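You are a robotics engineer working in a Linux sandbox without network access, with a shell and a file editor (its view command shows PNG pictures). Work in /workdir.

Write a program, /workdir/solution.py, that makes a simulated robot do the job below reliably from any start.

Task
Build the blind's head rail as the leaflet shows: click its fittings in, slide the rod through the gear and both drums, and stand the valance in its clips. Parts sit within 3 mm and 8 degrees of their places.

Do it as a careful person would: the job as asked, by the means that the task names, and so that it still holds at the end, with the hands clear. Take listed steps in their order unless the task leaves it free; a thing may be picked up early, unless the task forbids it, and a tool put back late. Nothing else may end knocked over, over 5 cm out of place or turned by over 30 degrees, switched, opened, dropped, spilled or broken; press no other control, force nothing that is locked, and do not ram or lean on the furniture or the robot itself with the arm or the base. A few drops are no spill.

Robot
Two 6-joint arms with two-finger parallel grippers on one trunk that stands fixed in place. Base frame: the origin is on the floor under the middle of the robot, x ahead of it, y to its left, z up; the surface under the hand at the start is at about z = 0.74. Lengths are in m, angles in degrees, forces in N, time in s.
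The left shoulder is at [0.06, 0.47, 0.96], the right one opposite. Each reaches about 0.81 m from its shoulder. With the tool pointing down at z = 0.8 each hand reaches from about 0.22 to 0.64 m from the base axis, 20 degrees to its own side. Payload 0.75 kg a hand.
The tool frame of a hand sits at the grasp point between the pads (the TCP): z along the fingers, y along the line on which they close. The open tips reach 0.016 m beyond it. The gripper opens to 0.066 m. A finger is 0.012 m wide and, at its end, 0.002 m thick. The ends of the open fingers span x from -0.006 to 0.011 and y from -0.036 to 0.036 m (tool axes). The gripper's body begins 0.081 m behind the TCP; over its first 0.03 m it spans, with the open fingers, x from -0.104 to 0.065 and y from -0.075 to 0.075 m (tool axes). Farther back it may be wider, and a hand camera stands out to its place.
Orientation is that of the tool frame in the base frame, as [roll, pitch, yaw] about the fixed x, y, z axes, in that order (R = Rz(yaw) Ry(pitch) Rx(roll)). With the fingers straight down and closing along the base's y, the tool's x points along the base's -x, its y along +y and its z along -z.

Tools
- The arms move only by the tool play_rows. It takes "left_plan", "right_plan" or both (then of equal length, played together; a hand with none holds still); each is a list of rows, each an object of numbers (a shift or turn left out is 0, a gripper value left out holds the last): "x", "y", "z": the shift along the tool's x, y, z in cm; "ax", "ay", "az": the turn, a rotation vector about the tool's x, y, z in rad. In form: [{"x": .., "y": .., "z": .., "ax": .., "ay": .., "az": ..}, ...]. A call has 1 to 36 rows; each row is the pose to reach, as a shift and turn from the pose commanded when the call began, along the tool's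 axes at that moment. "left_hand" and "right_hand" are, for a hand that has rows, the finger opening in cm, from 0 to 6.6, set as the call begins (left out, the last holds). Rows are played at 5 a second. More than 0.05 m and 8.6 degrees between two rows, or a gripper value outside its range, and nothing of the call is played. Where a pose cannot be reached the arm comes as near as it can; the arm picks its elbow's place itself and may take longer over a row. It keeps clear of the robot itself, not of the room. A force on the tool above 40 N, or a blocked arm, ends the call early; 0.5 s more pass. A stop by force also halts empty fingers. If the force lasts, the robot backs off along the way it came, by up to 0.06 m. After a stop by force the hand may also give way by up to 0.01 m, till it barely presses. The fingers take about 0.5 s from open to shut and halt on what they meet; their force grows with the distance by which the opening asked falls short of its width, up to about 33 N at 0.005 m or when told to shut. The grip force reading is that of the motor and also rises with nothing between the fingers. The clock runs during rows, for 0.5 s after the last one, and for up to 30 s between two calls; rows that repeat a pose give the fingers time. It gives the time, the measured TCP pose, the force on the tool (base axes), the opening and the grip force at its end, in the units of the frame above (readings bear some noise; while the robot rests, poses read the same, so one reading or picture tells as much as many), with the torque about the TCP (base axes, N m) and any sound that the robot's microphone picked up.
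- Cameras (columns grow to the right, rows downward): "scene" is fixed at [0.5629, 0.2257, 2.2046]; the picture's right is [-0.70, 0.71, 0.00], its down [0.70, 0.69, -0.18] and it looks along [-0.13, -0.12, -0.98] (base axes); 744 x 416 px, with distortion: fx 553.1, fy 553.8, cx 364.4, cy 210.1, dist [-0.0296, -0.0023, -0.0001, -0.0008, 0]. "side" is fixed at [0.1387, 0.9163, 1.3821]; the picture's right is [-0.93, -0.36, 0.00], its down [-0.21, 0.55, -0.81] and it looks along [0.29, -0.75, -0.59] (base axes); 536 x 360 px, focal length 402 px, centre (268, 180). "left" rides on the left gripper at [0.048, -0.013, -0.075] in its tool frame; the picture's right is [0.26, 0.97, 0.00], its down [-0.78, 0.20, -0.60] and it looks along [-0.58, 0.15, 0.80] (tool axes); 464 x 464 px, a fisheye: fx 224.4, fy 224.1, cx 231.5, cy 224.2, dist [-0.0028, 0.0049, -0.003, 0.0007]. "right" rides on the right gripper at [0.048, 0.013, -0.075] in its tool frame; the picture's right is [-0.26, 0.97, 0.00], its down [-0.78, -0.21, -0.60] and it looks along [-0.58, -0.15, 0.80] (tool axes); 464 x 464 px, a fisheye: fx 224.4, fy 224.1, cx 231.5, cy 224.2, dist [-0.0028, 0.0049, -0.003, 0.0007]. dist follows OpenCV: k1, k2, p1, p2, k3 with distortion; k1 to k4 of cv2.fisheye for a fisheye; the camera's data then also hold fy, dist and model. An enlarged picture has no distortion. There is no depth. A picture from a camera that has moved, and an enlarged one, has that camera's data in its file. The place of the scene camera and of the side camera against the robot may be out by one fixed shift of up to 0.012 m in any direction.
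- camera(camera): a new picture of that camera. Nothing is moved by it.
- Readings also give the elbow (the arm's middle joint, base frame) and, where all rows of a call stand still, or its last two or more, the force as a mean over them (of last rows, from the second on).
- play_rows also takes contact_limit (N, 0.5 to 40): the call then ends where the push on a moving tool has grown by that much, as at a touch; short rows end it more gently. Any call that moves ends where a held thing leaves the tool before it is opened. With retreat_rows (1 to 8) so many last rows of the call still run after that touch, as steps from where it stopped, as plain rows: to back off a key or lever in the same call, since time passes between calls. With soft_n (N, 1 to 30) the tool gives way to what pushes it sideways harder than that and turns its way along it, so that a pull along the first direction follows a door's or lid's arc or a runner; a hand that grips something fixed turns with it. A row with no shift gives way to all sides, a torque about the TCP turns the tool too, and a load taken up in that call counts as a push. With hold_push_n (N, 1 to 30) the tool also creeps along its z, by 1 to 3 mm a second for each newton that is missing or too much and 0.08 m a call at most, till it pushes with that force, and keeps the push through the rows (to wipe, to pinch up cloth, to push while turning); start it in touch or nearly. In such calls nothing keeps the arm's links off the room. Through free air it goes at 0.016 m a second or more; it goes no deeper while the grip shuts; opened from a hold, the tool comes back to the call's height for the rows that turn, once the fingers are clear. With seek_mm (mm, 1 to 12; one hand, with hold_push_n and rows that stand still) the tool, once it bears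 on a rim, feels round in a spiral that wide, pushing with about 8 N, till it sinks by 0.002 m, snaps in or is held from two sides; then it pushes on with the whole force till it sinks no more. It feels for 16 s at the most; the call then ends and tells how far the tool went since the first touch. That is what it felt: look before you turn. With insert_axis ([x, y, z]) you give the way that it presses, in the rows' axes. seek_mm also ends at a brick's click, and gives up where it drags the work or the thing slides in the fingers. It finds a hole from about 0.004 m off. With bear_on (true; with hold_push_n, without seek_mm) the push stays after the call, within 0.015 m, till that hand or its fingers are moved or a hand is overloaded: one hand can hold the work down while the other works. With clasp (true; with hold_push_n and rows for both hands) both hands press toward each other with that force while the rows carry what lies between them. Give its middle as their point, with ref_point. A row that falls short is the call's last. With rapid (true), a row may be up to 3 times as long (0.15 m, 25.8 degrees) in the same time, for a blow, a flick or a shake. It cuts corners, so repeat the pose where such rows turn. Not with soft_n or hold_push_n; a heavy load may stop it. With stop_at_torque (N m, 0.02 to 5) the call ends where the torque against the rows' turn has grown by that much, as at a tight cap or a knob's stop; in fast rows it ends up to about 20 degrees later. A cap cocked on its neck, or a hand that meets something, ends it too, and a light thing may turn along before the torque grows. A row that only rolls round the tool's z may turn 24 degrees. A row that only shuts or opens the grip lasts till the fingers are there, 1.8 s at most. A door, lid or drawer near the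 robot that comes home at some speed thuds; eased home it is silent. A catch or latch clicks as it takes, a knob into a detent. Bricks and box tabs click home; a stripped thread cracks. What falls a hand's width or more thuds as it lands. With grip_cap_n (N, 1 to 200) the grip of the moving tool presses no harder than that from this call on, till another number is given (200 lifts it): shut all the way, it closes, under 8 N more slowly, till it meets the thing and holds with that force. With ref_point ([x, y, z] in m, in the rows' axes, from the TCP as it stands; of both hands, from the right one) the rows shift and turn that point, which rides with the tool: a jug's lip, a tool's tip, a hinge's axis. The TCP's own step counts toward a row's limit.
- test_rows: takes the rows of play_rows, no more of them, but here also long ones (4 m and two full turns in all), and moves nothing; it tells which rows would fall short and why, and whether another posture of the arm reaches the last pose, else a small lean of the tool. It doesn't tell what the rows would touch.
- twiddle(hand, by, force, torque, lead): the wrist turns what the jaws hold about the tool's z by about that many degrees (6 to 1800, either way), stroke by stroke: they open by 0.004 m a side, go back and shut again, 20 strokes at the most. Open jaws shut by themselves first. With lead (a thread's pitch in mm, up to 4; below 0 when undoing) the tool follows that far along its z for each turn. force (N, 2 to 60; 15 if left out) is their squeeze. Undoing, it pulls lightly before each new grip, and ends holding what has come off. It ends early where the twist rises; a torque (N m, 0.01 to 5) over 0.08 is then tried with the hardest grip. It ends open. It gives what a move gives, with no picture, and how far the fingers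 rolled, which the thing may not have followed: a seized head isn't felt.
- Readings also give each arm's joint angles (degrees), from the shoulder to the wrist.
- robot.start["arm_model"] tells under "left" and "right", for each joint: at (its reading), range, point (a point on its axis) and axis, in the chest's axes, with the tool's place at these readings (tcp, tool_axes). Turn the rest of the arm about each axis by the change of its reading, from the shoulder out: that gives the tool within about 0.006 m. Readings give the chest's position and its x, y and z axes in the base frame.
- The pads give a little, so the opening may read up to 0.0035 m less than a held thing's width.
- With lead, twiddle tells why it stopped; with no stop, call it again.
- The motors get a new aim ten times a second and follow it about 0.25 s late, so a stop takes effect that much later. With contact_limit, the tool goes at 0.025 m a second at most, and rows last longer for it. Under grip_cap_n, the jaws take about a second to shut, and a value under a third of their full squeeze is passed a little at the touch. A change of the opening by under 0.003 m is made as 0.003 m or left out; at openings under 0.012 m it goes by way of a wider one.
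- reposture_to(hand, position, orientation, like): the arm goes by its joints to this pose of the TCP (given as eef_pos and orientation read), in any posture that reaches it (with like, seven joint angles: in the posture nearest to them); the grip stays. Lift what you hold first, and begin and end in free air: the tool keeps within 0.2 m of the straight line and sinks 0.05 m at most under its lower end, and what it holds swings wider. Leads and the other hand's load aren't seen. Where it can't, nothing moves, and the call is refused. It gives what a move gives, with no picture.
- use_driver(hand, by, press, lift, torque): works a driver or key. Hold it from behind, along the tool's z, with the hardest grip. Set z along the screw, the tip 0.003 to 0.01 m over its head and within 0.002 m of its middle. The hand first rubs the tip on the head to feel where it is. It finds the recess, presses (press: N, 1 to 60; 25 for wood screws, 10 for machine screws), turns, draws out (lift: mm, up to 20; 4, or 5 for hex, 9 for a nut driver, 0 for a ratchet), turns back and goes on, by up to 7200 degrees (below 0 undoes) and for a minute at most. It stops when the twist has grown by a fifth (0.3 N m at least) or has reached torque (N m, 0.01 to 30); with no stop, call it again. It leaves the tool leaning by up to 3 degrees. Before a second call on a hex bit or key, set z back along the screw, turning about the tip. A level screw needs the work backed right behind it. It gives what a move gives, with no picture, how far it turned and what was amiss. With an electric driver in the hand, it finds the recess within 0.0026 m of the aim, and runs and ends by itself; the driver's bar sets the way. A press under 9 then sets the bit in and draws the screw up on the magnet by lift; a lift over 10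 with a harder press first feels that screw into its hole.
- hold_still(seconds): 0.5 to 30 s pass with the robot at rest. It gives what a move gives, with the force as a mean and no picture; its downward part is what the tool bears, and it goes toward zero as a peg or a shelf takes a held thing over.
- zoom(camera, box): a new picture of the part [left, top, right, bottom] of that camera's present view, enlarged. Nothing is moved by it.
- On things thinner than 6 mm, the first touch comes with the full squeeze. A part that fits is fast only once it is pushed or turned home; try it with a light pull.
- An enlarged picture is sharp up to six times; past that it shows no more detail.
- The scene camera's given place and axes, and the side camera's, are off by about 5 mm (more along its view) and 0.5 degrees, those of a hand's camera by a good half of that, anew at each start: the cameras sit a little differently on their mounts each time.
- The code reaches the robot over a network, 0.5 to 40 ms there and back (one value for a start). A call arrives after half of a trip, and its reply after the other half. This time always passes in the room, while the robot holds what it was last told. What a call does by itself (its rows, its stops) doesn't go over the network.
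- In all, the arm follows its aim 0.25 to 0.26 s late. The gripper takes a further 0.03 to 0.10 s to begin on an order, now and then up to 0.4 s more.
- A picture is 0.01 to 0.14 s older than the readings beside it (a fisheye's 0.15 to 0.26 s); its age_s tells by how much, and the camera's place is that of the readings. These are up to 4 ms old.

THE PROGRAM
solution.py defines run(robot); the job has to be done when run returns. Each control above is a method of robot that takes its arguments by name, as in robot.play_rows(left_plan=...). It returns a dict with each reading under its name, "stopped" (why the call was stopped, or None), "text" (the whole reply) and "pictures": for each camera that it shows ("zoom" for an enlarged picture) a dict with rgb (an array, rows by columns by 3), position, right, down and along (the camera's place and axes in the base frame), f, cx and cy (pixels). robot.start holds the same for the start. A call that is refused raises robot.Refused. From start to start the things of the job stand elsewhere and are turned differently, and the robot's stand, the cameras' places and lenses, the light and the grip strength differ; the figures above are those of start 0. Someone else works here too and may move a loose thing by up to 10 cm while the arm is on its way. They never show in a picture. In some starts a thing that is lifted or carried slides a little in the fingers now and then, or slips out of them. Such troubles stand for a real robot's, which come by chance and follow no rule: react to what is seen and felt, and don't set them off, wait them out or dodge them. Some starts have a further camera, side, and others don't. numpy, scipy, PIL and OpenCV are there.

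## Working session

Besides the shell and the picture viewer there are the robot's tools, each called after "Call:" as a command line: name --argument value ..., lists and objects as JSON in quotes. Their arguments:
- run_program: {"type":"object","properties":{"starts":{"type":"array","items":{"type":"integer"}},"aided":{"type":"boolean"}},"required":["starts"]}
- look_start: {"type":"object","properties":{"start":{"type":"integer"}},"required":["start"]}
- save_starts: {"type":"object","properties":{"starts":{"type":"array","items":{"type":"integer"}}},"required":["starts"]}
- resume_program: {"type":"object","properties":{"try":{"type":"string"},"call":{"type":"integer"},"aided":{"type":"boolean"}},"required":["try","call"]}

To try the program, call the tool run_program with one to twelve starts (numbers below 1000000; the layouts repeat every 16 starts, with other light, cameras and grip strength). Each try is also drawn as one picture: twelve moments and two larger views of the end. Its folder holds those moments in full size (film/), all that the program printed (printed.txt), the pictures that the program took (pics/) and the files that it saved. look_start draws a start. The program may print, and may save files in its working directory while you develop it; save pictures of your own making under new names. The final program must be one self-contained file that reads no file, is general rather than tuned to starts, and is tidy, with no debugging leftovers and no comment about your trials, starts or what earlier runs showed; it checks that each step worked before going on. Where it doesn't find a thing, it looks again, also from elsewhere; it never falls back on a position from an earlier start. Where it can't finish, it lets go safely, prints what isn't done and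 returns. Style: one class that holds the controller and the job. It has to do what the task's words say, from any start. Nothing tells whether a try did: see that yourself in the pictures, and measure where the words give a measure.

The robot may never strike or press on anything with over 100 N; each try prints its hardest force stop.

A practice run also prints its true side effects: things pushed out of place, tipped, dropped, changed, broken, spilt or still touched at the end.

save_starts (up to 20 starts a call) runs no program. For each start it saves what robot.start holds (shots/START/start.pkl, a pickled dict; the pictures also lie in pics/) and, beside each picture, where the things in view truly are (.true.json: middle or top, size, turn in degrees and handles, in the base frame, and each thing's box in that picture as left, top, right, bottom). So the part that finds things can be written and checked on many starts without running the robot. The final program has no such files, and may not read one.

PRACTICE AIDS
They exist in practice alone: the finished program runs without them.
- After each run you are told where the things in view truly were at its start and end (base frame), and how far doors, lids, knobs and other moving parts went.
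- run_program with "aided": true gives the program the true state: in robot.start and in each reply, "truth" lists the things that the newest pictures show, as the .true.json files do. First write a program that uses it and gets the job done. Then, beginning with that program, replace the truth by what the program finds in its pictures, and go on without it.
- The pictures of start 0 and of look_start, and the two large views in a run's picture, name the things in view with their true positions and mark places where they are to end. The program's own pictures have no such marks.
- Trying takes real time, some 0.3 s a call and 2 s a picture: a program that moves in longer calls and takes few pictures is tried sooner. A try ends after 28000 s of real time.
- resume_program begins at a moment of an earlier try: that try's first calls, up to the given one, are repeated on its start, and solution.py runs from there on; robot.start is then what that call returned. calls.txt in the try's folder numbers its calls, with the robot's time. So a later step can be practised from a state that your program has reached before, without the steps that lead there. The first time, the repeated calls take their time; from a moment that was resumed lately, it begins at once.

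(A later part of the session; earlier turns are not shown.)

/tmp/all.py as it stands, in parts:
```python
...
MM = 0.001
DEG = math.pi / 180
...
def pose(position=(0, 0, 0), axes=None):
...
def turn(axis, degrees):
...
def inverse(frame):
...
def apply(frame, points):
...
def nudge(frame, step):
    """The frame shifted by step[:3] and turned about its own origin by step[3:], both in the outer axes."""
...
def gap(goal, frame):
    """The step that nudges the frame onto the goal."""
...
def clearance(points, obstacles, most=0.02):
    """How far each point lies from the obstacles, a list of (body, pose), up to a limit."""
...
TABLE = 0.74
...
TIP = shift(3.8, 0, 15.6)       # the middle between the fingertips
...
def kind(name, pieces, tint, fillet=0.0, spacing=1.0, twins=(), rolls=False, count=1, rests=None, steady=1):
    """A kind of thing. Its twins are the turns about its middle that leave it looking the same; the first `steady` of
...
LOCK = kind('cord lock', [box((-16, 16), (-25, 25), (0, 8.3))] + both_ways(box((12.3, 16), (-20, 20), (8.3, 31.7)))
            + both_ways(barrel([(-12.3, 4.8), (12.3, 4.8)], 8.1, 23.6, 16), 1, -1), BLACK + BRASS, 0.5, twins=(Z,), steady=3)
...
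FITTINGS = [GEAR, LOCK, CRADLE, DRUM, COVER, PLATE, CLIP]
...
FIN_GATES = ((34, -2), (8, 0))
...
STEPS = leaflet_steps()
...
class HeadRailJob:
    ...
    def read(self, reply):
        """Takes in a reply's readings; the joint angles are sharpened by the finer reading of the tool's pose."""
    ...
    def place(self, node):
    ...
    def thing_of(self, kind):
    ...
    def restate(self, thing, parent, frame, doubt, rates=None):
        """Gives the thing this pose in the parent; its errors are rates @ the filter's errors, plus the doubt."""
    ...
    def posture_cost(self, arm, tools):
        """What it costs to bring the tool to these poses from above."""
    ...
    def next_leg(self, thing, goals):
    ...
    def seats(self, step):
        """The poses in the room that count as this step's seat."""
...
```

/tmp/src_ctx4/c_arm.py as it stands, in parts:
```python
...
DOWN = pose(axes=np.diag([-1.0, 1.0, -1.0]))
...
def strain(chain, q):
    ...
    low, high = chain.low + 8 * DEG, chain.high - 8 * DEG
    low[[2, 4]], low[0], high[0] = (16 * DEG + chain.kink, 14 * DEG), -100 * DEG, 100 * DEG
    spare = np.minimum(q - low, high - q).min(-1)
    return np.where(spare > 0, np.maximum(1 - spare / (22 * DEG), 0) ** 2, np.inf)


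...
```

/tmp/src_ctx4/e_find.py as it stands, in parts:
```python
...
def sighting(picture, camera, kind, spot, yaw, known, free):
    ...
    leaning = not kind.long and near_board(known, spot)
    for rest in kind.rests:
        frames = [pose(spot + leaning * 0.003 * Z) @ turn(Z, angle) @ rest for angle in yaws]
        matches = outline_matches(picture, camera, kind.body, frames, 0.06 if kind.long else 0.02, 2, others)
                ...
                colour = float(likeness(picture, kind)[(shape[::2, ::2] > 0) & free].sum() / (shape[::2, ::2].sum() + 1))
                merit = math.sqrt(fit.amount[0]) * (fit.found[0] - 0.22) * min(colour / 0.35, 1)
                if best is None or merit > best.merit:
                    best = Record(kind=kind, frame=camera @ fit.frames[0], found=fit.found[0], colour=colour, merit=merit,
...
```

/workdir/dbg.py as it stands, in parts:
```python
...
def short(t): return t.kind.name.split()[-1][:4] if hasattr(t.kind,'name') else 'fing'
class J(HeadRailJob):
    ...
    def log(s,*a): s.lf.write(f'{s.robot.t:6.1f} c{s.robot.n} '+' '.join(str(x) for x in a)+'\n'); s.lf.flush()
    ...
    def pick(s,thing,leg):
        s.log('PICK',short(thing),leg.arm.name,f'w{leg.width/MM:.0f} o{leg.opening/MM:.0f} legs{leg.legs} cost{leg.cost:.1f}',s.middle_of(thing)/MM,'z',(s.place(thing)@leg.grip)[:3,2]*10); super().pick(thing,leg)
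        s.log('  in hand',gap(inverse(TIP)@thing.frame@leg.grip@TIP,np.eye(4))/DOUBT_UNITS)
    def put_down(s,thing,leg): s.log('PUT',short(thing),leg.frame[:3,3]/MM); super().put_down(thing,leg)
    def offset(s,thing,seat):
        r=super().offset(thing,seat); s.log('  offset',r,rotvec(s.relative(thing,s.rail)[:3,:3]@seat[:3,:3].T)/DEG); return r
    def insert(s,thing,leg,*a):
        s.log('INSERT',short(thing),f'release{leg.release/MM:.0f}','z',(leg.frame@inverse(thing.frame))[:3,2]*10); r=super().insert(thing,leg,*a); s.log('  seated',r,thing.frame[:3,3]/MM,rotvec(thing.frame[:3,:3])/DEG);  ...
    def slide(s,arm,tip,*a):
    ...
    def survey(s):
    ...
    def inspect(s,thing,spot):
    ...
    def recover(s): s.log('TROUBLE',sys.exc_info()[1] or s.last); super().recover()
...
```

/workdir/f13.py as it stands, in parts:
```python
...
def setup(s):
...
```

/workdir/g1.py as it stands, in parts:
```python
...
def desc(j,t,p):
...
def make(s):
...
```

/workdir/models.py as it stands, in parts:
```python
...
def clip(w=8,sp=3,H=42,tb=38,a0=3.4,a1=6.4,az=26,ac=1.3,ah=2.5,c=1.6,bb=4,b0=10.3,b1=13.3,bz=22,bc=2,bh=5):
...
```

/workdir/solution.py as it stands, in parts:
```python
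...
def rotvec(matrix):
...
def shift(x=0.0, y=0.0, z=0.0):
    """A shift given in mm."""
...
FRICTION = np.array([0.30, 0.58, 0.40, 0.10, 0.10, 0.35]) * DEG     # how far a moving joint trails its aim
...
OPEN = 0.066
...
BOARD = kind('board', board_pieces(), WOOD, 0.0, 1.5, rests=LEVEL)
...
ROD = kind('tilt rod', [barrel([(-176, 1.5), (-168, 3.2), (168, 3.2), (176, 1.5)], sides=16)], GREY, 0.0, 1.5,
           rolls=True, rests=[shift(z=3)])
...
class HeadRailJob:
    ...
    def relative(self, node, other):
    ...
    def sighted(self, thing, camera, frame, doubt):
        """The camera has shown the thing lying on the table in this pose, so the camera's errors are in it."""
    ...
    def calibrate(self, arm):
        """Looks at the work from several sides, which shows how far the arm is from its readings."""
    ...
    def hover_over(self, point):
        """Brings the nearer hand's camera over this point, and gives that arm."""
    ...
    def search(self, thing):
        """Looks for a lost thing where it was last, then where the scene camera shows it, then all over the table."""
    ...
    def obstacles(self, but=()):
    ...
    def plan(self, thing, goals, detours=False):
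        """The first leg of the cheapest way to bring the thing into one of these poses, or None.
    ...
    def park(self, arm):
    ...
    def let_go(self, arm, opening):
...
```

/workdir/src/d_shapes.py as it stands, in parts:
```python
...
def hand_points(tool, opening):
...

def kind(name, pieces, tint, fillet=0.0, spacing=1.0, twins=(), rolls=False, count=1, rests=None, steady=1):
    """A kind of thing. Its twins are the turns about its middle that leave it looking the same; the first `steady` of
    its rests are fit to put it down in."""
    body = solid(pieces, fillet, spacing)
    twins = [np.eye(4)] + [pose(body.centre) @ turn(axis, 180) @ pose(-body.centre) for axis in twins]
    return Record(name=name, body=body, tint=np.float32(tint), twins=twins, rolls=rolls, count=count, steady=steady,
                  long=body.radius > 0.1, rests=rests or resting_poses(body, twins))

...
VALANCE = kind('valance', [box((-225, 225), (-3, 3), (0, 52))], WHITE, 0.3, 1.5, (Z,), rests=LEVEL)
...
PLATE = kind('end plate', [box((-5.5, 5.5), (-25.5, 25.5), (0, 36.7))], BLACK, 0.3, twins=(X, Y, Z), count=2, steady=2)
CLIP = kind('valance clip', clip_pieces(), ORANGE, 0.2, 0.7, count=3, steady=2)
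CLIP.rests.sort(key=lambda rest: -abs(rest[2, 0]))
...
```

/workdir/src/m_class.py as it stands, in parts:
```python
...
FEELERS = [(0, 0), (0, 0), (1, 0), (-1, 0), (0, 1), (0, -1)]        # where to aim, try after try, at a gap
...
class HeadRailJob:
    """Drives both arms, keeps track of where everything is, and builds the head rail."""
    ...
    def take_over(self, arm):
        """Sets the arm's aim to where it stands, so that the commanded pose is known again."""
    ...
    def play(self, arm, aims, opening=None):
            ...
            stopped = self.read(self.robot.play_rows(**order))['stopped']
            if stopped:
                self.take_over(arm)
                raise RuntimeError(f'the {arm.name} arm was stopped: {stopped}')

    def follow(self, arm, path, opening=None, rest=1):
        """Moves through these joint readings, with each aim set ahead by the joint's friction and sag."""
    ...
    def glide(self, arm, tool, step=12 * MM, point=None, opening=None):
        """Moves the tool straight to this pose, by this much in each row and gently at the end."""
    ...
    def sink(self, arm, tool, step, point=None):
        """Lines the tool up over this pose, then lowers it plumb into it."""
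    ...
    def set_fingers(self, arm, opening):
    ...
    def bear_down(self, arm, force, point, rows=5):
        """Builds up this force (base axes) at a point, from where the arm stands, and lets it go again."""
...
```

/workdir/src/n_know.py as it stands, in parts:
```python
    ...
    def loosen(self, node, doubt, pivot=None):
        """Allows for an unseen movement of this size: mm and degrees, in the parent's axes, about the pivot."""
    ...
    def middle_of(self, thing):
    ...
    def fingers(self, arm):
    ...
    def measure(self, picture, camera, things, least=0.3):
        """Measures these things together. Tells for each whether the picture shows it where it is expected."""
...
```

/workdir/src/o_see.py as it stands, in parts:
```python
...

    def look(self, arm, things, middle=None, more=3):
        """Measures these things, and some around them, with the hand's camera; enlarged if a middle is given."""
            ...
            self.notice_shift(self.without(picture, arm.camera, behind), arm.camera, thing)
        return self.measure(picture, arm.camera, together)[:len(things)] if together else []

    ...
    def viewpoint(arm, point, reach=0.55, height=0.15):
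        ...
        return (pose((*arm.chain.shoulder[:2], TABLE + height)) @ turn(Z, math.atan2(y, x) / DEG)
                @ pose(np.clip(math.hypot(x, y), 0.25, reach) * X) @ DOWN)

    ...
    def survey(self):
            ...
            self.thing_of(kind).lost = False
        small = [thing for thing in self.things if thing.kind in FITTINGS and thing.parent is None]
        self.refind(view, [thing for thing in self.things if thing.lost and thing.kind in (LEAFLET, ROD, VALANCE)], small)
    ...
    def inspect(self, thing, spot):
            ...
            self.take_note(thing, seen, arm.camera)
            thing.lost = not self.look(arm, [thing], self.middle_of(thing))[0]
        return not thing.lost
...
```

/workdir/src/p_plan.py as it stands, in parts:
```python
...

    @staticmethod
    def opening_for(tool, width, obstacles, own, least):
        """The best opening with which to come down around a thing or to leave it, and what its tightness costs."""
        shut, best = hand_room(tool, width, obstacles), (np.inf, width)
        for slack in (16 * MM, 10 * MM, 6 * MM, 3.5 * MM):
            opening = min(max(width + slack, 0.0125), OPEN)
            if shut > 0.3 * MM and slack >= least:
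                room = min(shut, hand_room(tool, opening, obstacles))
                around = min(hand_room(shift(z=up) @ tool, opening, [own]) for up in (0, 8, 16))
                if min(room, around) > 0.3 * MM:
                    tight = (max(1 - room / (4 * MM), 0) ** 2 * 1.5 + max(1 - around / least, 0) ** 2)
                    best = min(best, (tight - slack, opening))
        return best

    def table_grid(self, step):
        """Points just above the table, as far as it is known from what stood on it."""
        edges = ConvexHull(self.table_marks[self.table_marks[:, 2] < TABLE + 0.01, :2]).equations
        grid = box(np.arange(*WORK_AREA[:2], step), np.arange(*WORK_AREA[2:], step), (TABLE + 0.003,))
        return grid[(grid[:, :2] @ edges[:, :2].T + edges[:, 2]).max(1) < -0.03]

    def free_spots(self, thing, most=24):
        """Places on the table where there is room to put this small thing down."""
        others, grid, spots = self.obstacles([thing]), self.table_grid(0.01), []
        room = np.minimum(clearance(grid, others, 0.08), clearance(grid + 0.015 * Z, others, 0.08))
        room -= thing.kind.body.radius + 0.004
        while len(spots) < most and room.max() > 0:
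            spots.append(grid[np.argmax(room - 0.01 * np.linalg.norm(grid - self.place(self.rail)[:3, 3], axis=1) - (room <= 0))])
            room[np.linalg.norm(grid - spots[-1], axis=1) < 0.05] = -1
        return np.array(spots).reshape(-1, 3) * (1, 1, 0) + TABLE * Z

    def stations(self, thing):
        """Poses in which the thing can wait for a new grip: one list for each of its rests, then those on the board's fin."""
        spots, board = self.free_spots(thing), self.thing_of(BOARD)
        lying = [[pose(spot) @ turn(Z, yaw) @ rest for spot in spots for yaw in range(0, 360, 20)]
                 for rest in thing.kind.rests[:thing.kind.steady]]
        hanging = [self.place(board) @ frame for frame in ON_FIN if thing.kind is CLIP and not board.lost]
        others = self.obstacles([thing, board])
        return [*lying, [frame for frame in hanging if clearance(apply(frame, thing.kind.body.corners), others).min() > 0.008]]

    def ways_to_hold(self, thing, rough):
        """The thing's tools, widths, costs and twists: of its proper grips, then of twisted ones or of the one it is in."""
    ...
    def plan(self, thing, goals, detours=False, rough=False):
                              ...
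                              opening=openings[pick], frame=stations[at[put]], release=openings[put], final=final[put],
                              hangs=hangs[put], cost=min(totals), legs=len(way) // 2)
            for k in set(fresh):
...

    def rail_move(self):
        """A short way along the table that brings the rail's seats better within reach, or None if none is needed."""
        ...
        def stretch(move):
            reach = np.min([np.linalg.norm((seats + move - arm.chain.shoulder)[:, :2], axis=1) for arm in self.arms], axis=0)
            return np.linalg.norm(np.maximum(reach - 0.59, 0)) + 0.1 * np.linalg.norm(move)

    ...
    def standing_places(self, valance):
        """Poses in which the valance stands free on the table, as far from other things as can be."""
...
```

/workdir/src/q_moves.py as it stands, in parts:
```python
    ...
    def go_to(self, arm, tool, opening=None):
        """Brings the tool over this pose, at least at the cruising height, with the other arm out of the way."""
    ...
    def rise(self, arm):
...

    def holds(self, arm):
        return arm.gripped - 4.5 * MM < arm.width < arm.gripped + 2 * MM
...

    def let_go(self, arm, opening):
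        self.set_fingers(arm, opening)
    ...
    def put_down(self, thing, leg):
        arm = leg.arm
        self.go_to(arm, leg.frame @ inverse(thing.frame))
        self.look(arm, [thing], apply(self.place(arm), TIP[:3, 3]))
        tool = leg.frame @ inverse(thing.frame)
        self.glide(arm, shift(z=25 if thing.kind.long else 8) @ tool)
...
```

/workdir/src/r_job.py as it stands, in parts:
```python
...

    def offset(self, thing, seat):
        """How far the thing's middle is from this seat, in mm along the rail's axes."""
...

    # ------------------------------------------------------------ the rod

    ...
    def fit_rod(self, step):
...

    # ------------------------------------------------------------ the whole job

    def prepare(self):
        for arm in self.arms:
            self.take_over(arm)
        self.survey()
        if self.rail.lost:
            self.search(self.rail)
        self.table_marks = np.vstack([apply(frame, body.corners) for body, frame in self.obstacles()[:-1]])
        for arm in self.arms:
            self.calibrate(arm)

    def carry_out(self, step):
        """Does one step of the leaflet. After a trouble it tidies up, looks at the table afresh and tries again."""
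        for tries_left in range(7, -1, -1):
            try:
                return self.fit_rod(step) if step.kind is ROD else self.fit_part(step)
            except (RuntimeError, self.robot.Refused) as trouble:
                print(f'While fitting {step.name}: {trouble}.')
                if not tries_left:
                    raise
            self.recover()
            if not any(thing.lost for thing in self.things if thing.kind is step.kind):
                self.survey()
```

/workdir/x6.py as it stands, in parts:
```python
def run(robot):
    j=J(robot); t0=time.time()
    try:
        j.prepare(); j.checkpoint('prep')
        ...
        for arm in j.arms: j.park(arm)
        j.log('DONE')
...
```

View /workdir/start0/pics/000_scene.png

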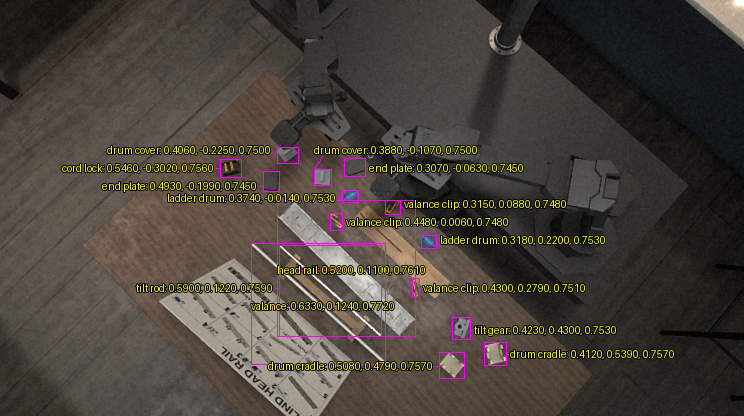

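```bash
cd /workdir && cp -r src bak/src_ctx6 && python3 - <<'E'
import re
p='src/c_arm.py'; s=open(p).read()
s=s.replace("""    low[[2, 4]], low[0], high[0] = (16 * DEG + chain.kink, 14 * DEG), -100 * DEG, 100 * DEG
    spare = np.minimum(q - low, high - q).min(-1)
    return np.where(spare > 0, np.maximum(1 - spare / (22 * DEG), 0) ** 2, np.inf)
""","""    low[[0, 2, 4]], high[:2] = (-100 * DEG, 16 * DEG + chain.kink, 13 * DEG), (100 * DEG, chain.high[1] - 2.5 * DEG)
    spare = np.minimum(q - low, high - q).min(-1)
    return np.where(spare > 0, np.maximum(1 - spare / (22 * DEG), 0) ** 2 + np.maximum(1 - spare / (4 * DEG), 0), np.inf)
""")
open(p,'w').write(s)
E
cat f9.py | head -20; cat > h4.py <<'E'
from f13 import *
L,j,pic=setup(16)
arm=j.arms[0]
for lean in (0,15,30,40,45,50):
    r=np.arange(0.4,0.85,0.002)
    T=np.array([pose((arm.chain.shoulder[0]+x,arm.chain.shoulder[1],TABLE+0.005))@turn(Y,-lean)@DOWN@inverse(TIP) for x in r])
    c=j.posture_cost(arm,T); print(lean,r[np.isfinite(c)].max() if np.isfinite(c).any() else None)
E
python3 h4.py; rm /tmp/found*.pkl; (python3 g1.py 16 17 18 19 20 21 22 23 > /tmp/ga.txt 2>&1 &) ; python3 g1.py 24 25 26 27 28 29 30 31 > /tmp/gb.txt 2>&1; sleep 20; cat /tmp/ga.txt /tmp/gb.txt
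```

```text
from f1 import *
KINDS={k.name:k for k in FITTINGS+[RAIL,ROD,VALANCE]}
def scene_of(L): return overhead([(p,camera_pose(p)) for p in [L['scene']]+L['tiles']],WORK_AREA)
if __name__=='__main__':
    out={}
    for s in range(16,32):
        L=LOG(s); t0=time.time(); pic=scene_of(L); C=camera_pose(pic); t1=time.time(); res=[]
        for t in L['truth']:
            k=KINDS[t['name']]
            if k in (ROD,VALANCE): continue
            rests=k.rests[:1] if k is not CLIP else k.rests[1:3]
            yaws=range(0,360,10) if k is not RAIL else np.arange(-100,-80,1)
            m=outline_matches(pic,C,k.body,[pose([*t['centre'][:2],TABLE])@turn(Z,y)@r for r in rests for y in yaws],0.025,2)
            fs=[fit_edges(pic,[(k.body,inverse(C)@f)],1,lying_spread(C,f,2,5),False) for _,f in m[:3]]
            fs=[f for f in fs if f is not None]
            if not fs: continue
            f=max(fs,key=lambda f:f.found[0]); res.append((k.name,C@f.frames[0],f.found[0],m[0][0],t))
        print(s,round(t1-t0,1),round(time.time()-t1,1),' '.join(f'{n.split()[1][:4]}:{f:.2f}/{m:.2f}' for n,_,f,m,_ in res))
        out[s]=res
        cv2.imwrite(f'v/det{s}.png',overlay(pic,[(KINDS[n].body,inverse(C)@F) for n,F,*_ in res],scale=1))
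0 0.5900000000000002
15 0.6440000000000002
30 0.6900000000000003
40 0.7140000000000003
45 0.7240000000000003
50 0.7300000000000003
16 41 RAIL[-12. -32.] l1:0.5(w2,7>7) pla r3:4.9(w51,0>0) 13s pla r3:4.6(w51,0>0) cli l2H:5.3(w9,52>45) cli r2:4.3(w9,15>15) cli l2:4.7(w9,15>15) val l1:2.2(w6,30>30)
17 42 pla r3:4.9(w51,15>15) cli l1:1.1(w9,44>37) cli l2:4.4(w13,15>15) cli r2T8:13.8(w11,46>46) val l1:0.4(w6,7>8)
18 20 gea l3T8:7.8(w47,11>11) pla r3:10.2(w51,53>52) cli l1:3.0(w9,45>45) cli l1:2.6(w9,52>37) cli l3:5.7(w9,8>0) val l1:1.6(w6,30>30)
19 46 pla r3:4.9(w51,0>0) pla r3:5.3(w51,15>15) cli r2H:4.0(w9,37>53) 14s cli l2:4.4(w9,30>30) cli r2T8:7.5(w11,2>11) val l1:0.9(w6,15>15)
20 22 RAIL[-0. 40.] l1:0.5(w2,0>0) pla r3:5.7(w51,0>0) cli l2H:4.1(w9,30>60) cli l2H:4.2(w9,30>60) cli l2:4.8(w9,3>0) val l1:1.7(w6,30>30)
21 32 pla r3:4.6(w51,0>0) cli l2H:4.2(w9,37>53) cli r2:3.3(w9,0>0) cli l2:4.2(w9,1>0) val l1:0.1(w6,7>8)
22 40 RAIL[ -0. -40.] l1:0.7(w2,15>15) cra l2:5.0(w40,45>45) pla r3:4.5(w51,0>0) cli l2H:4.4(w9,37>52) cli l2:5.2(w13,15>15) ASIDE l1:2.6(w6,30>30) [490. 540.] 90 cli l2T16:13.6(w47,52>52) val l1:0.5(w6,15>15)
23 24 cov r2:4.8(w29,38>38) pla r3:4.6(w51,0>0) cli l2H:4.1(w9,38>52) cli l2:3.4(w9,0>0) cli l2:3.9(w9,7>8) val l1:-0.0(w6,0>0)
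24 34 pla r3:4.5(w51,0>0) 13s cli l1:1.8(w9,54>30) cli l2:4.9(w9,0>0) cli l2:4.6(w9,15>15) val l1:0.9(w6,15>15)
25 29 pla r3:4.6(w51,8>7) cli r2H:4.2(w9,23>67) cli r2:3.8(w9,0>0) cli l2:5.0(w13,10>15) val l1:0.2(w6,8>7)
26 57 RAIL[ -0. -40.] l1:0.9(w2,15>15) cov r2:5.5(w29,30>30) pla r3:4.9(w51,0>0) pla r3:4.6(w51,0>0) cli l2H:4.4(w9,37>52) cli l2:5.2(w9,8>7) ASIDE l1T8:5.2(w7,24>24) [510. 560.] 90 cli l2:6.4(w9,37>38) val l1:0.6(w6,15>15)
27 35 RAIL[ -8. -36.] l1:0.8(w2,15>15) cra NONE dru r2T16:9.7(w30,34>34) pla r3:4.5(w51,0>0) cli r2H:3.9(w9,38>52) cli r2:4.0(w9,0>0) cli l2:4.4(w9,30>30) val l1T8:5.6(w7,31>31) 
   the right drum cradle: goal l reach0 free0 [] | r reach96 free25 [(40, 8), (40, 15), (40, 23), (40, 30)]  spots 24 
       from [383.74 333.94] l reach201 free198 [(40, 0), (40, 7), (40, 8), (40, 15)] | r reach0 free0 []
28 30 RAIL[-12. -24.] l1:0.5(w2,0>0) loc NONE pla r3:4.8(w51,0>0) pla r3:5.2(w51,15>15) cli l1:3.2(w9,45>45) cli r3:5.5(w9,0>0) cli l2:3.9(w9,2>0) val l1:0.4(w6,7>7) 
   the cord lock: goal l reach27 free3 [(32, 30), (32, 37), (32, 52)] | r reach46 free16 [(32, 0), (32, 7), (32, 15), (32, 22)]  spots 15 
       from [305.59  14.78] l reach70 free53 [(32, 0), (32, 7), (32, 8), (32, 15)] | r reach58 free45 [(32, 0), (32, 7), (32, 8), (32, 15)]
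29 29 pla r3:5.2(w51,0>0) cli l1:3.0(w9,45>45) cli l2:3.6(w9,0>0) cli l2:4.8(w13,10>0) val l1:1.1(w6,22>23)
30 28 pla r3:4.5(w51,0>0) cli r2H:4.0(w9,30>60) cli l2:4.2(w9,15>15) cli l2:4.8(w13,15>15) val l1:0.7(w6,15>15)
31 31 gea l3:4.6(w46,0>0) pla r3:4.5(w51,0>0) cli l1:3.5(w9,45>45) cli l2:4.1(w9,7>8) cli l2:3.8(w9,8>7) val l1:-0.0(w6,0>0)
```

```bash
cd /workdir && python3 - <<'E'
p='src/e_find.py'; s=open(p).read()
s=s.replace("""    for rest in kind.rests:
        frames""","""    for rank, rest in enumerate(kind.rests):
        frames""")
s=s.replace("""min(colour / 0.35, 1)
""","""min(colour / 0.35, 1) * (1 if rank < kind.steady else 0.85)
""")
open(p,'w').write(s)
E
cat > g3.py <<'E'
from g1 import *
for s in map(int,sys.argv[1:]):
    j=make(s); txt=[]; rail=j.place(j.rail)
    for st in STEPS[:8]+STEPS[9:11]:
        c=[t for t in j.things if t.kind is st.kind and t.step is None]
        ways=[(t,j.next_leg(t,j.seats(st))) for t in c]; t,p=min(ways,key=lambda w:w[1].cost if w[1] else 99)
        d=min(np.linalg.norm((apply(rail,st.seat[:3,3])-a.chain.shoulder)[:2]) for a in j.arms)
        txt.append(st.kind.name.split()[-1][:3]+f'{d*100:.0f} '+desc(j,t,p))
        j.restate(t,j.rail,st.seat,np.ones(6)); t.step=st
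    print(s,' '.join(txt),flush=True)
E
rm /tmp/found28.pkl; (python3 g3.py 16 20 22 > /tmp/ga.txt 2>&1 &) ; python3 g3.py 26 27 28 > /tmp/gb.txt 2>&1; sleep 5; cat /tmp/ga.txt /tmp/gb.txt
```

```text
16 gea49 l2:3.6(w46,30>60) loc60 r1:0.4(w32,15>15) cra53 l1:0.0(w40,0>0) cra65 l1:2.7(w40,38>37) dru53 l1:0.8(w26,0>0) dru65 l1:4.8(w40,15>30) cov53 r2:1.9(w10,0>0) cov65 r1:2.5(w29,30>30) pla48 r2:3.1(w51,30>60) pla57 r3:4.7(w51,0>0)
20 gea48 l2:2.8(w46,45>45) loc65 r1:2.0(w32,30>30) cra50 l1:-0.0(w40,0>0) cra61 l1:2.0(w40,15>15) dru50 l1:0.8(w26,0>0) dru61 l1:1.8(w26,20>15) cov50 l1:0.9(w10,7>8) cov61 r2:2.8(w10,0>0) pla47 r2:3.1(w51,30>60) pla62 r3:5.1(w51,0>0)
22 gea51 l2:2.7(w46,37>52) loc58 r1:0.2(w32,15>15) cra54 l1:0.1(w40,0>0) cra62 l2:5.9(w40,45>45) dru54 l1:0.9(w26,8>7) dru62 l2:4.7(w26,7>8) cov54 l1:2.1(w29,15>15) cov62 r1:1.1(w10,15>15) pla49 r2:3.8(w51,37>52) pla55 r3:4.6(w51,0>0)
26 gea53 l3:4.1(w46,0>0) loc61 r1:1.0(w32,15>15) cra56 l1:0.2(w40,0>0) cra65 l2:4.0(w40,15>15) dru56 l1:0.9(w26,8>8) dru65 l2:6.3(w26,0>0) cov56 r2:2.3(w10,0>0) cov65 r2:6.7(w29,30>30) pla51 r3:4.6(w51,0>0) pla58 r3:4.7(w51,0>0)
27 gea52 l2:2.7(w46,37>52) loc59 r1:0.3(w32,15>15) cra56 l1:0.2(w40,0>0) cra64 NONE dru56 l1:0.9(w26,8>8) dru64 r2T16:10.9(w30,37>38) cov56 l1:0.9(w10,15>15) cov64 r1:1.6(w10,23>23) pla51 l2:3.4(w51,30>60) pla57 r3:4.6(w51,0>0)
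28 gea44 l2:3.1(w46,38>52) loc62 NONE cra47 l1:-0.0(w40,0>0) cra58 l1:0.4(w40,7>7) dru47 l1:0.8(w26,0>0) dru58 l1:1.4(w26,4>15) cov47 l1:1.1(w29,7>7) cov58 r2:2.4(w10,0>0) pla43 r3:4.5(w51,0>0) pla59 r3:5.4(w51,15>15)
```

```bash
cd /workdir && cat > h5.py <<'E'
from g1 import *
L,j,pic=setup(28); t=j.thing_of(LOCK); print(j.place(t).round(2)); print([r[2,:3].round(2) for r in LOCK.rests])
for k in FITTINGS: print(k.name,k.steady,[r[2,:3].round(2).tolist() for r in k.rests])
E
python3 h5.py
```

```text
[[-0.15  0.99  0.    0.31]
 [ 0.99  0.15  0.    0.01]
 [ 0.    0.   -1.    0.77]
 [ 0.    0.    0.    1.  ]]
[array([0., 0., 1.]), array([-0., -0., -1.]), array([-1.,  0.,  0.]), array([ 0.  , -0.98, -0.21])]
tilt gear 2 [[-1.0, -0.0, -0.0], [0.0, 0.0, 1.0], [0.0, -0.99, -0.11], [-0.0, -0.22, -0.98]]
cord lock 3 [[0.0, 0.0, 1.0], [-0.0, -0.0, -1.0], [-1.0, 0.0, 0.0], [0.0, -0.98, -0.21]]
drum cradle 3 [[0.0, 0.0, 1.0], [0.0, 0.0, -1.0], [-1.0, -0.0, -0.0], [0.0, -0.99, -0.15]]
ladder drum 1 [[0.0, 0.0, 1.0], [-1.0, 0.0, 0.0]]
drum cover 1 [[0.0, 0.0, 1.0], [-0.0, -0.0, -1.0], [0.53, 0.0, -0.85]]
end plate 2 [[-1.0, 0.0, 0.0], [0.0, 0.0, 1.0], [-0.0, 1.0, -0.0]]
valance clip 2 [[-1.0, -0.0, -0.0], [1.0, -0.0, -0.0], [0.0, -0.96, 0.28], [0.0, 0.89, -0.47], [0.0, 1.0, -0.0]]
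```

```bash
cd /workdir && python3 - <<'E'
p='src/e_find.py'; s=open(p).read()
s=s.replace("(1 if rank < kind.steady else 0.85)","(1 if rank < kind.usual else 0.85)")
open(p,'w').write(s)
p='src/d_shapes.py'; s=open(p).read()
s=s.replace('''rests=None, steady=1):
    """A kind of thing. Its twins are the turns about its middle that leave it looking the same; the first `steady` of
    its rests are fit to put it down in."""''','''rests=None, usual=1, steady=1):
    """A kind of thing. Its twins are the turns about its middle that leave it looking the same.

    Of its rests, the first `usual` are those in which it is mostly found, and the first `steady` are fit to put it down in.
    """''')
s=s.replace("count=count, steady=steady,","count=count, usual=usual,\n                  steady=steady,").replace("steady=steady,\n                  long=","steady=steady, long=")
s=s.replace("count=3, steady=2)","count=3, usual=2, steady=2)")
open(p,'w').write(s)

p='src/p_plan.py'; s=open(p).read()
s=s.replace('''                              hangs=hangs[put], cost=min(totals), legs=len(way) // 2)''','''                              hangs=hangs[put], cost=min(totals), legs=len(way) // 2,
                              sweep=np.vstack([hand_points(stations[at[k]] @ tools[grip[k] // 2], openings[k] or 0) for k in way]))''')
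s=s.replace('''    def rail_move(self):''','''    def in_the_way(self, thing, goals):
        """The loose things that keep this one from its goals, and the points that the hand would sweep without them."""
        loose = [other for other in self.things if other.kind in (*FITTINGS, VALANCE) and other.step is None
                 and other is not thing and not other.lost]
        for other in loose:
            other.lost = True
        leg = self.next_leg(thing, goals)
        for other in loose:
            other.lost = False
        if leg is None:
            return [], None
        rooms = [clearance(leg.sweep, [(other.kind.body, self.place(other))], 0.03).min() for other in loose]
        return [loose[k] for k in np.argsort(rooms) if rooms[k] < 0.025], leg.sweep

    def places_aside(self, thing, sweep):
        """Poses on the table in which this loose thing is out of the hand's sweep."""
        if thing.kind is VALANCE:
            return self.standing_places(thing)
        up = self.place(thing)[2, :3]
        rest = max(thing.kind.rests[:thing.kind.steady], key=lambda rest: max(rest[2, :3] @ twin[:3, :3] @ up for twin in thing.kind.twins))
        return [pose(spot) @ turn(Z, yaw) @ rest for spot in self.free_spots(thing, 60) for yaw in range(0, 360, 20)
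                if np.linalg.norm((sweep - spot)[:, :2], axis=1).min() > 0.05]

    def rail_move(self):''')
s=s.replace("np.maximum(reach - 0.59, 0)","np.maximum(reach - 0.6, 0)")
open(p,'w').write(s)

p='src/o_see.py'; s=open(p).read()
s=s.replace("""        \"\"\"The pose in which the hand looks down on this point, or toward it if it is out of reach.\"\"\"""","""        \"\"\"The pose in which the hand looks down on this point past its fingers, or toward it if it is out of reach.\"\"\"""")
s=s.replace("np.clip(math.hypot(x, y), 0.25, reach)","np.clip(math.hypot(x, y) + 0.03, 0.25, reach)")
s=s.replace("def look(self, arm, things, middle=None, more=3):","def look(self, arm, things, middle=None, more=3, least=0.3):")
s=s.replace("return self.measure(picture, arm.camera, together)[:len(things)]","return self.measure(picture, arm.camera, together, least)[:len(things)]")
s=s.replace("thing.lost = not self.look(arm, [thing], self.middle_of(thing))[0]","thing.lost = not self.look(arm, [thing], self.middle_of(thing), least=0.38)[0]")
s=s.replace("if thing.kind in FITTINGS and thing.parent is None]","if thing.kind in FITTINGS and (thing.parent is None or thing.lost)]")
open(p,'w').write(s)

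p='src/q_moves.py'; s=open(p).read()
a=s.index("    def holds(self, arm):"); b=s.index("    def let_go")
s=s[:a]+'''    @staticmethod
    def holds(arm):
        return arm.width > max(0.4 * arm.gripped, MM)

    def take_hold(self, arm, thing, tool, width, twist=0 * Z):
        """Comes down around the thing to this pose and shuts the fingers. The thing then rides on the tool."""
        over = apply(self.place(thing), thing.kind.body.corners)[:, 2].max() - hand_points(tool, arm.opening)[:, 2].min()
        self.glide(arm, pose((over + 0.004) * Z) @ tool)
        self.sink(arm, tool, 7 * MM)
        if np.linalg.norm(gap(tool @ TIP, self.place(arm) @ TIP)[:3]) > 1.5 * MM:
            self.glide(arm, tool)
        opening, askew = arm.opening, np.linalg.norm(twist)
        self.set_fingers(arm, 0)
        if not (width - 0.012 * askew) * math.cos(askew) - 4.5 * MM < arm.width < width + 2 * MM + 0.012 * askew:
            self.set_fingers(arm, opening)
            thing.lost = True
            raise RuntimeError(f'the fingers missed the {thing.kind.name}')
        arm.held, arm.gripped = thing, arm.width
        arm.way_back = Record(arm=arm, frame=self.place(thing), release=opening)
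        settled = gap(inverse(self.place(arm) @ TIP) @ tool @ TIP, np.eye(4)) * (1, 0, 1, 0, 1, 0) + (0, 0, 0, *(0.7 * twist))
        self.restate(thing, arm, nudge(TIP, settled) @ inverse(tool @ TIP) @ self.place(thing), (0, 0, 0, *(0.4 * twist / DEG)))
        self.loosen(thing, (0.8, 0.3, 0.8, 1, 0.5, 0.4) if thing.kind.long else (1.2, 0.3, 1.2, 1, 4, 1), TIP[:3, 3])

    def grasp(self, thing, leg):
        self.go_to(leg.arm, self.place(thing) @ leg.grip, leg.opening)
        if not self.look(leg.arm, [thing], None if thing.kind.long else self.middle_of(thing))[0]:
            thing.lost = True
            raise RuntimeError(f'the {thing.kind.name} is not where it was')
        self.take_hold(leg.arm, thing, self.place(thing) @ leg.grip, leg.width, leg.twist)

    def check_hold(self, arm):
        if not self.holds(arm):
            raise RuntimeError(f'the {arm.held.kind.name} has slipped from the fingers')

    def pick(self, thing, leg):
        self.grasp(thing, leg)
        self.rise(leg.arm)
        self.check_hold(leg.arm)
        self.look(leg.arm, [thing], None if thing.kind.long else apply(self.place(leg.arm), TIP[:3, 3]), 0)

'''+s[b:]
s=s.replace('''        self.go_to(arm, leg.frame @ inverse(thing.frame))
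        self.look(arm, [thing], apply''','''        self.go_to(arm, leg.frame @ inverse(thing.frame))
        self.check_hold(arm)
        self.look(arm, [thing], apply''')
open(p,'w').write(s)
E
grep -n "holds\|held" src/m_class.py src/n_know.py; grep -n "grip_width\|finger_force" runs/023_start46/calls.log | head -3; grep -n "fingers\|TROUBLE\|slipped" runs/023_start46/log.txt | tail -30
```

```text
src/m_class.py:22:                            drag=FRICTION.copy(), opening=OPEN, held=None, parked=False, finger_views=0, lens=robot.start['pictures'][name])
src/n_know.py:4:    # One Kalman filter holds the arms' joint errors, the cameras' places and the things' poses. Cameras and things
7:left_grip_width: 0.0659
8:left_finger_force: 0.0
15:right_grip_width: 0.0659
17: 132.9 c49   fingers 0.0 -> 44.8
23: 149.4 c57   fingers 61.6 -> 61.8
27: 164.9 c64   fingers 0.0 -> 25.3
40: 188.3 c81   fingers 42.0 -> 42.2
47: 217.6 c94   fingers 0.0 -> 30.7
60: 239.5 c110   fingers 48.0 -> 47.7
67: 270.1 c123   fingers 0.0 -> 38.7
81: 294.5 c139   fingers 56.0 -> 55.7
88: 311.8 c147   fingers 0.0 -> 38.7
102: 341.7 c165   fingers 56.0 -> 55.7
109: 362.7 c174   fingers 0.0 -> 24.0
117: 384.2 c186   fingers 32.0 -> 30.4
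125: 398.3 c194   fingers 0.0 -> 39.7
131: 411.3 c201   fingers 56.0 -> 55.7
135: 428.2 c210   fingers 0.0 -> 24.3
143: 445.2 c219   fingers 29.5 -> 29.1
151: 478.8 c233   fingers 0.0 -> 9.0
157: 495.2 c241   fingers 19.8 -> 19.8
161: 526.3 c251   fingers 0.0 -> 9.0
166: 533.6 c255 TROUBLE the left arm was stopped: stopped in row 13 (left hand): the held thing left the tool; the commanded pose is now the measured one
175:    def recover(s): s.log('TROUBLE',sys.exc_info()[1] or s.last); super().recover()
```

```bash
cd /workdir && python3 - <<'E'
p='src/m_class.py'; s=open(p).read()
s=s.replace("""            if stopped:
                self.take_over(arm)
""","""            if stopped:
                if 'left the tool' in stopped:
                    arm.gripped = math.inf
                self.take_over(arm)
""")
s=s.replace("""                            drag=FRICTION.copy(), opening=OPEN, held=None, parked=False, finger_views=0, lens=robot.start['pictures'][name])""",
"""                            drag=FRICTION.copy(), opening=OPEN, held=None, gripped=0, parked=False, finger_views=0,
                            lens=robot.start['pictures'][name])""")
open(p,'w').write(s)

p='src/r_job.py'; s=open(p).read()
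a=s.index("    def offset(self"); b=s.index("    # ------------------------------------------------------------ the rod")
s=s[:a]+'''    def offset(self, thing, base, seat):
        """How far the thing's middle is from this seat on the base, in mm along the base's axes."""
        centre = thing.kind.body.centre
        return (apply(self.relative(thing, base), centre) - apply(seat, centre)) / MM

    def click_home(self, arm, thing):
        clicks = self.clicks
        for force in (22, 30, 36):
            if self.clicks == clicks:
                self.bear_down(arm, -force * Z, self.middle_of(thing))

    def insert(self, thing, leg, base, gates, clicks=False):
        """Lowers the held thing onto the base gate by gate. Where it catches, it is lifted, measured anew and tried again."""
        arm, seat, before = leg.arm, inverse(self.place(base)) @ leg.frame, self.clicks

        def goal(along, aside, height):
            return self.place(base) @ shift(along, aside * np.sign(seat[1, 1]), height) @ seat @ inverse(thing.frame)

        def passes(height, aside, feel, last):
            self.glide(arm, goal(feel[0], feel[1] + aside, height + 5), 8 * MM, thing.frame[:3, 3])
            self.check_hold(arm)
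            self.look(arm, [thing, base], None if thing.kind.long else self.middle_of(thing) - 0.015 * Z)
            self.sink(arm, goal(feel[0], feel[1] + aside, -1 if last else height - 6), 3 * MM, thing.frame[:3, 3])
            reached = self.offset(thing, base, seat)[2]
            if not (last and clicks):
                return reached < (3 if last else height - 2.5)
            if reached < 6 and self.clicks == before:
                self.click_home(arm, thing)
            return self.clicks > before

        self.go_to(arm, goal(0, gates[0][1], 0))
        if not self.look(arm, [base, thing])[0]:
            raise RuntimeError(f'the {base.kind.name} is not where it was')
        for gate in gates:
            for feel in FEELERS:
                if passes(*gate, 1.2 * np.array(feel), gate is gates[-1]):
                    break
                self.loosen(base, (1, 1, 0, 0, 0, 0.2))
                self.loosen(thing, (1, 0.1, 1, 0.5, 0.1 / thing.kind.body.radius, 0.5), TIP[:3, 3])
            else:
                raise RuntimeError(f'the {thing.kind.name} does not go in')
        self.let_go(arm, leg.release)
        self.loosen(base, (0.5, 0.5, 0, 0, 0, 0.15))
        self.restate(thing, base, seat, (1, 0.5, 0.5, 1, 0.3, 0.2) if thing.kind.long else (1, 1, 1.5, 2, 2, 2))
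        self.rise(arm)
        return self.look(arm, [thing, base], None if thing.kind.long else self.middle_of(thing))[0]

    def bring(self, thing, leg, goals):
        """Takes the thing leg by leg until it is held for the last one, and gives that leg."""
        for _ in range(7):
            self.pick(thing, leg)
            leg = self.next_leg(thing, goals())
            if leg is None:
                break
            if leg.final:
                return leg
            if leg.hangs:
                self.insert(thing, leg, self.thing_of(BOARD), FIN_GATES)
            else:
                self.put_down(thing, leg)
            leg = self.next_leg(thing, goals())
            if leg is None:
                break
        raise RuntimeError(f'no way was found to bring the {thing.kind.name} on')

    def make_room(self, thing, goals):
        """Puts the loose things that stand in this one's way aside, until there is a way."""
        blockers, sweep = self.in_the_way(thing, goals)
        for other in blockers:
            places = self.places_aside(other, sweep)
            leg = self.next_leg(other, places) if places else None
            if leg:
                self.put_down(other, self.bring(other, leg, lambda: places))
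                if self.next_leg(thing, goals):
                    return

    def choose(self, step):
        """The loose thing that is easiest to bring to this step's seat, and the first leg of its way."""
        loose = [thing for thing in self.things if thing.kind is step.kind and thing.step is None]
        for remedy in (lambda thing: thing.lost and self.search(thing), lambda thing: self.inspect(thing, self.middle_of(thing)),
                       lambda thing: thing.lost or self.make_room(thing, self.seats(step))):
            for thing in loose:
                remedy(thing)
            ways = [(thing, self.next_leg(thing, self.seats(step))) for thing in loose if not thing.lost]
            if any(leg for _, leg in ways):
                return min((way for way in ways if way[1]), key=lambda way: way[1].cost)
        raise RuntimeError(f'no way was found to bring {step.name} to its place')

    def fit_part(self, step):
        thing, leg = self.choose(step)
        shown = self.insert(thing, self.bring(thing, leg, lambda: self.seats(step)), self.rail, step.gates, step.clicks)
        if not step.clicks:
            middle = None if thing.kind.long else self.middle_of(thing)
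            thing.lost = not (shown or self.look(self.hover_over(self.middle_of(thing)), [thing, self.rail], middle)[0])
            if thing.lost or np.linalg.norm(self.offset(thing, self.rail, step.seat)) > 2.5:
                raise RuntimeError(f'{step.name} is not in its place')
        thing.step = step

'''+s[b:]
a=s.index("    # ------------------------------------------------------------ the whole job")
open(p,'w').write(s[:a].rstrip()+'\n')
open('src/y_run.py','w').write('''
    # ------------------------------------------------------------ the whole job

    def shift_rail(self):
        """Slides the empty rail a little way along the table, if its seats are at the edge of the arms' reach."""
        move, start = self.rail_move(), self.place(self.rail)
        leg = None if move is None else self.plan(self.rail, [pose(move) @ start])
        if leg:
            self.grasp(self.rail, leg)
            try:
                self.glide(leg.arm, pose(move) @ self.place(leg.arm), 4 * MM)
            finally:
                self.let_go(leg.arm, leg.release)
                self.sighted(self.rail, leg.arm.camera, pose(move) @ start, (3, 3, 0.1, 0.1, 0.1, 1.5))
                self.rise(leg.arm)
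            self.look(leg.arm, [self.rail])

    def prepare(self):
        for arm in self.arms:
            self.take_over(arm)
        self.survey()
        if self.rail.lost:
            self.search(self.rail)
        self.table_marks = np.vstack([apply(frame, body.corners) for body, frame in self.obstacles()[:-1]])
        for arm in self.arms:
            self.calibrate(arm)
        self.shift_rail()

    def carry_out(self, step):
        """Does one step of the leaflet. After a trouble it tidies up, looks at the table afresh and tries again."""
        for tries in range(8):
            try:
                if tries:
                    self.recover()
                    if not any(thing.lost for thing in self.things if thing.kind is step.kind):
                        self.survey()
                return self.fit_rod(step) if step.kind is ROD else self.fit_part(step)
            except (RuntimeError, self.robot.Refused) as trouble:
                print(f'While fitting {step.name}: {trouble}.')
        raise RuntimeError(f'{step.name} could not be fitted')

    def run(self):
        try:
            self.prepare()
            for step in STEPS:
                self.carry_out(step)
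        except Exception as trouble:
            print(f'Giving up: {trouble}.')
        try:
            self.recover()
            for arm in self.arms:
                self.park(arm)
        except Exception as trouble:
            print(f'The hands could not be cleared: {trouble}.')
        undone = [step.name for step in STEPS if not any(thing.step is step for thing in self.things)]
        print(f'Not done: {", ".join(undone)}.' if undone else 'The head rail is built.')


def run(robot):
    HeadRailJob(robot).run()
''')

p='dbg.py'; s=open(p).read()
s=s.replace("""    def offset(s,thing,seat):
        r=super().offset(thing,seat); s.log('  offset',r,rotvec(s.relative(thing,s.rail)[:3,:3]@seat[:3,:3].T)/DEG); return r""","""    def offset(s,thing,base,seat):
        r=super().offset(thing,base,seat); s.log('  offset',r,rotvec(s.relative(thing,base)[:3,:3]@seat[:3,:3].T)/DEG); return r
    def make_room(s,thing,goals): s.log('MAKE ROOM',short(thing)); super().make_room(thing,goals)
    def shift_rail(s): s.log('RAIL at',s.place(s.rail)[:3,3]/MM); super().shift_rail(); s.log('RAIL now',s.place(s.rail)[:3,3]/MM)""")
s=s.replace("s.log('INSERT',short(thing),","s.log('INSERT',short(thing),'on',short(a[0]),")
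s=s.replace("legs{leg.legs} cost","tw{np.linalg.norm(leg.twist)/DEG:.0f} legs{leg.legs} cost")
s=s.replace("sys.exc_info()[1] or s.last","getattr(s,'last','')")
open(p,'w').write(s)
E
python3 mk.py dbg.py x6.py && python3 -c "import solution" && python3 -m pyflakes solution.py 2>&1 | head
```

```text
python3.13: No module named pyflakes
```

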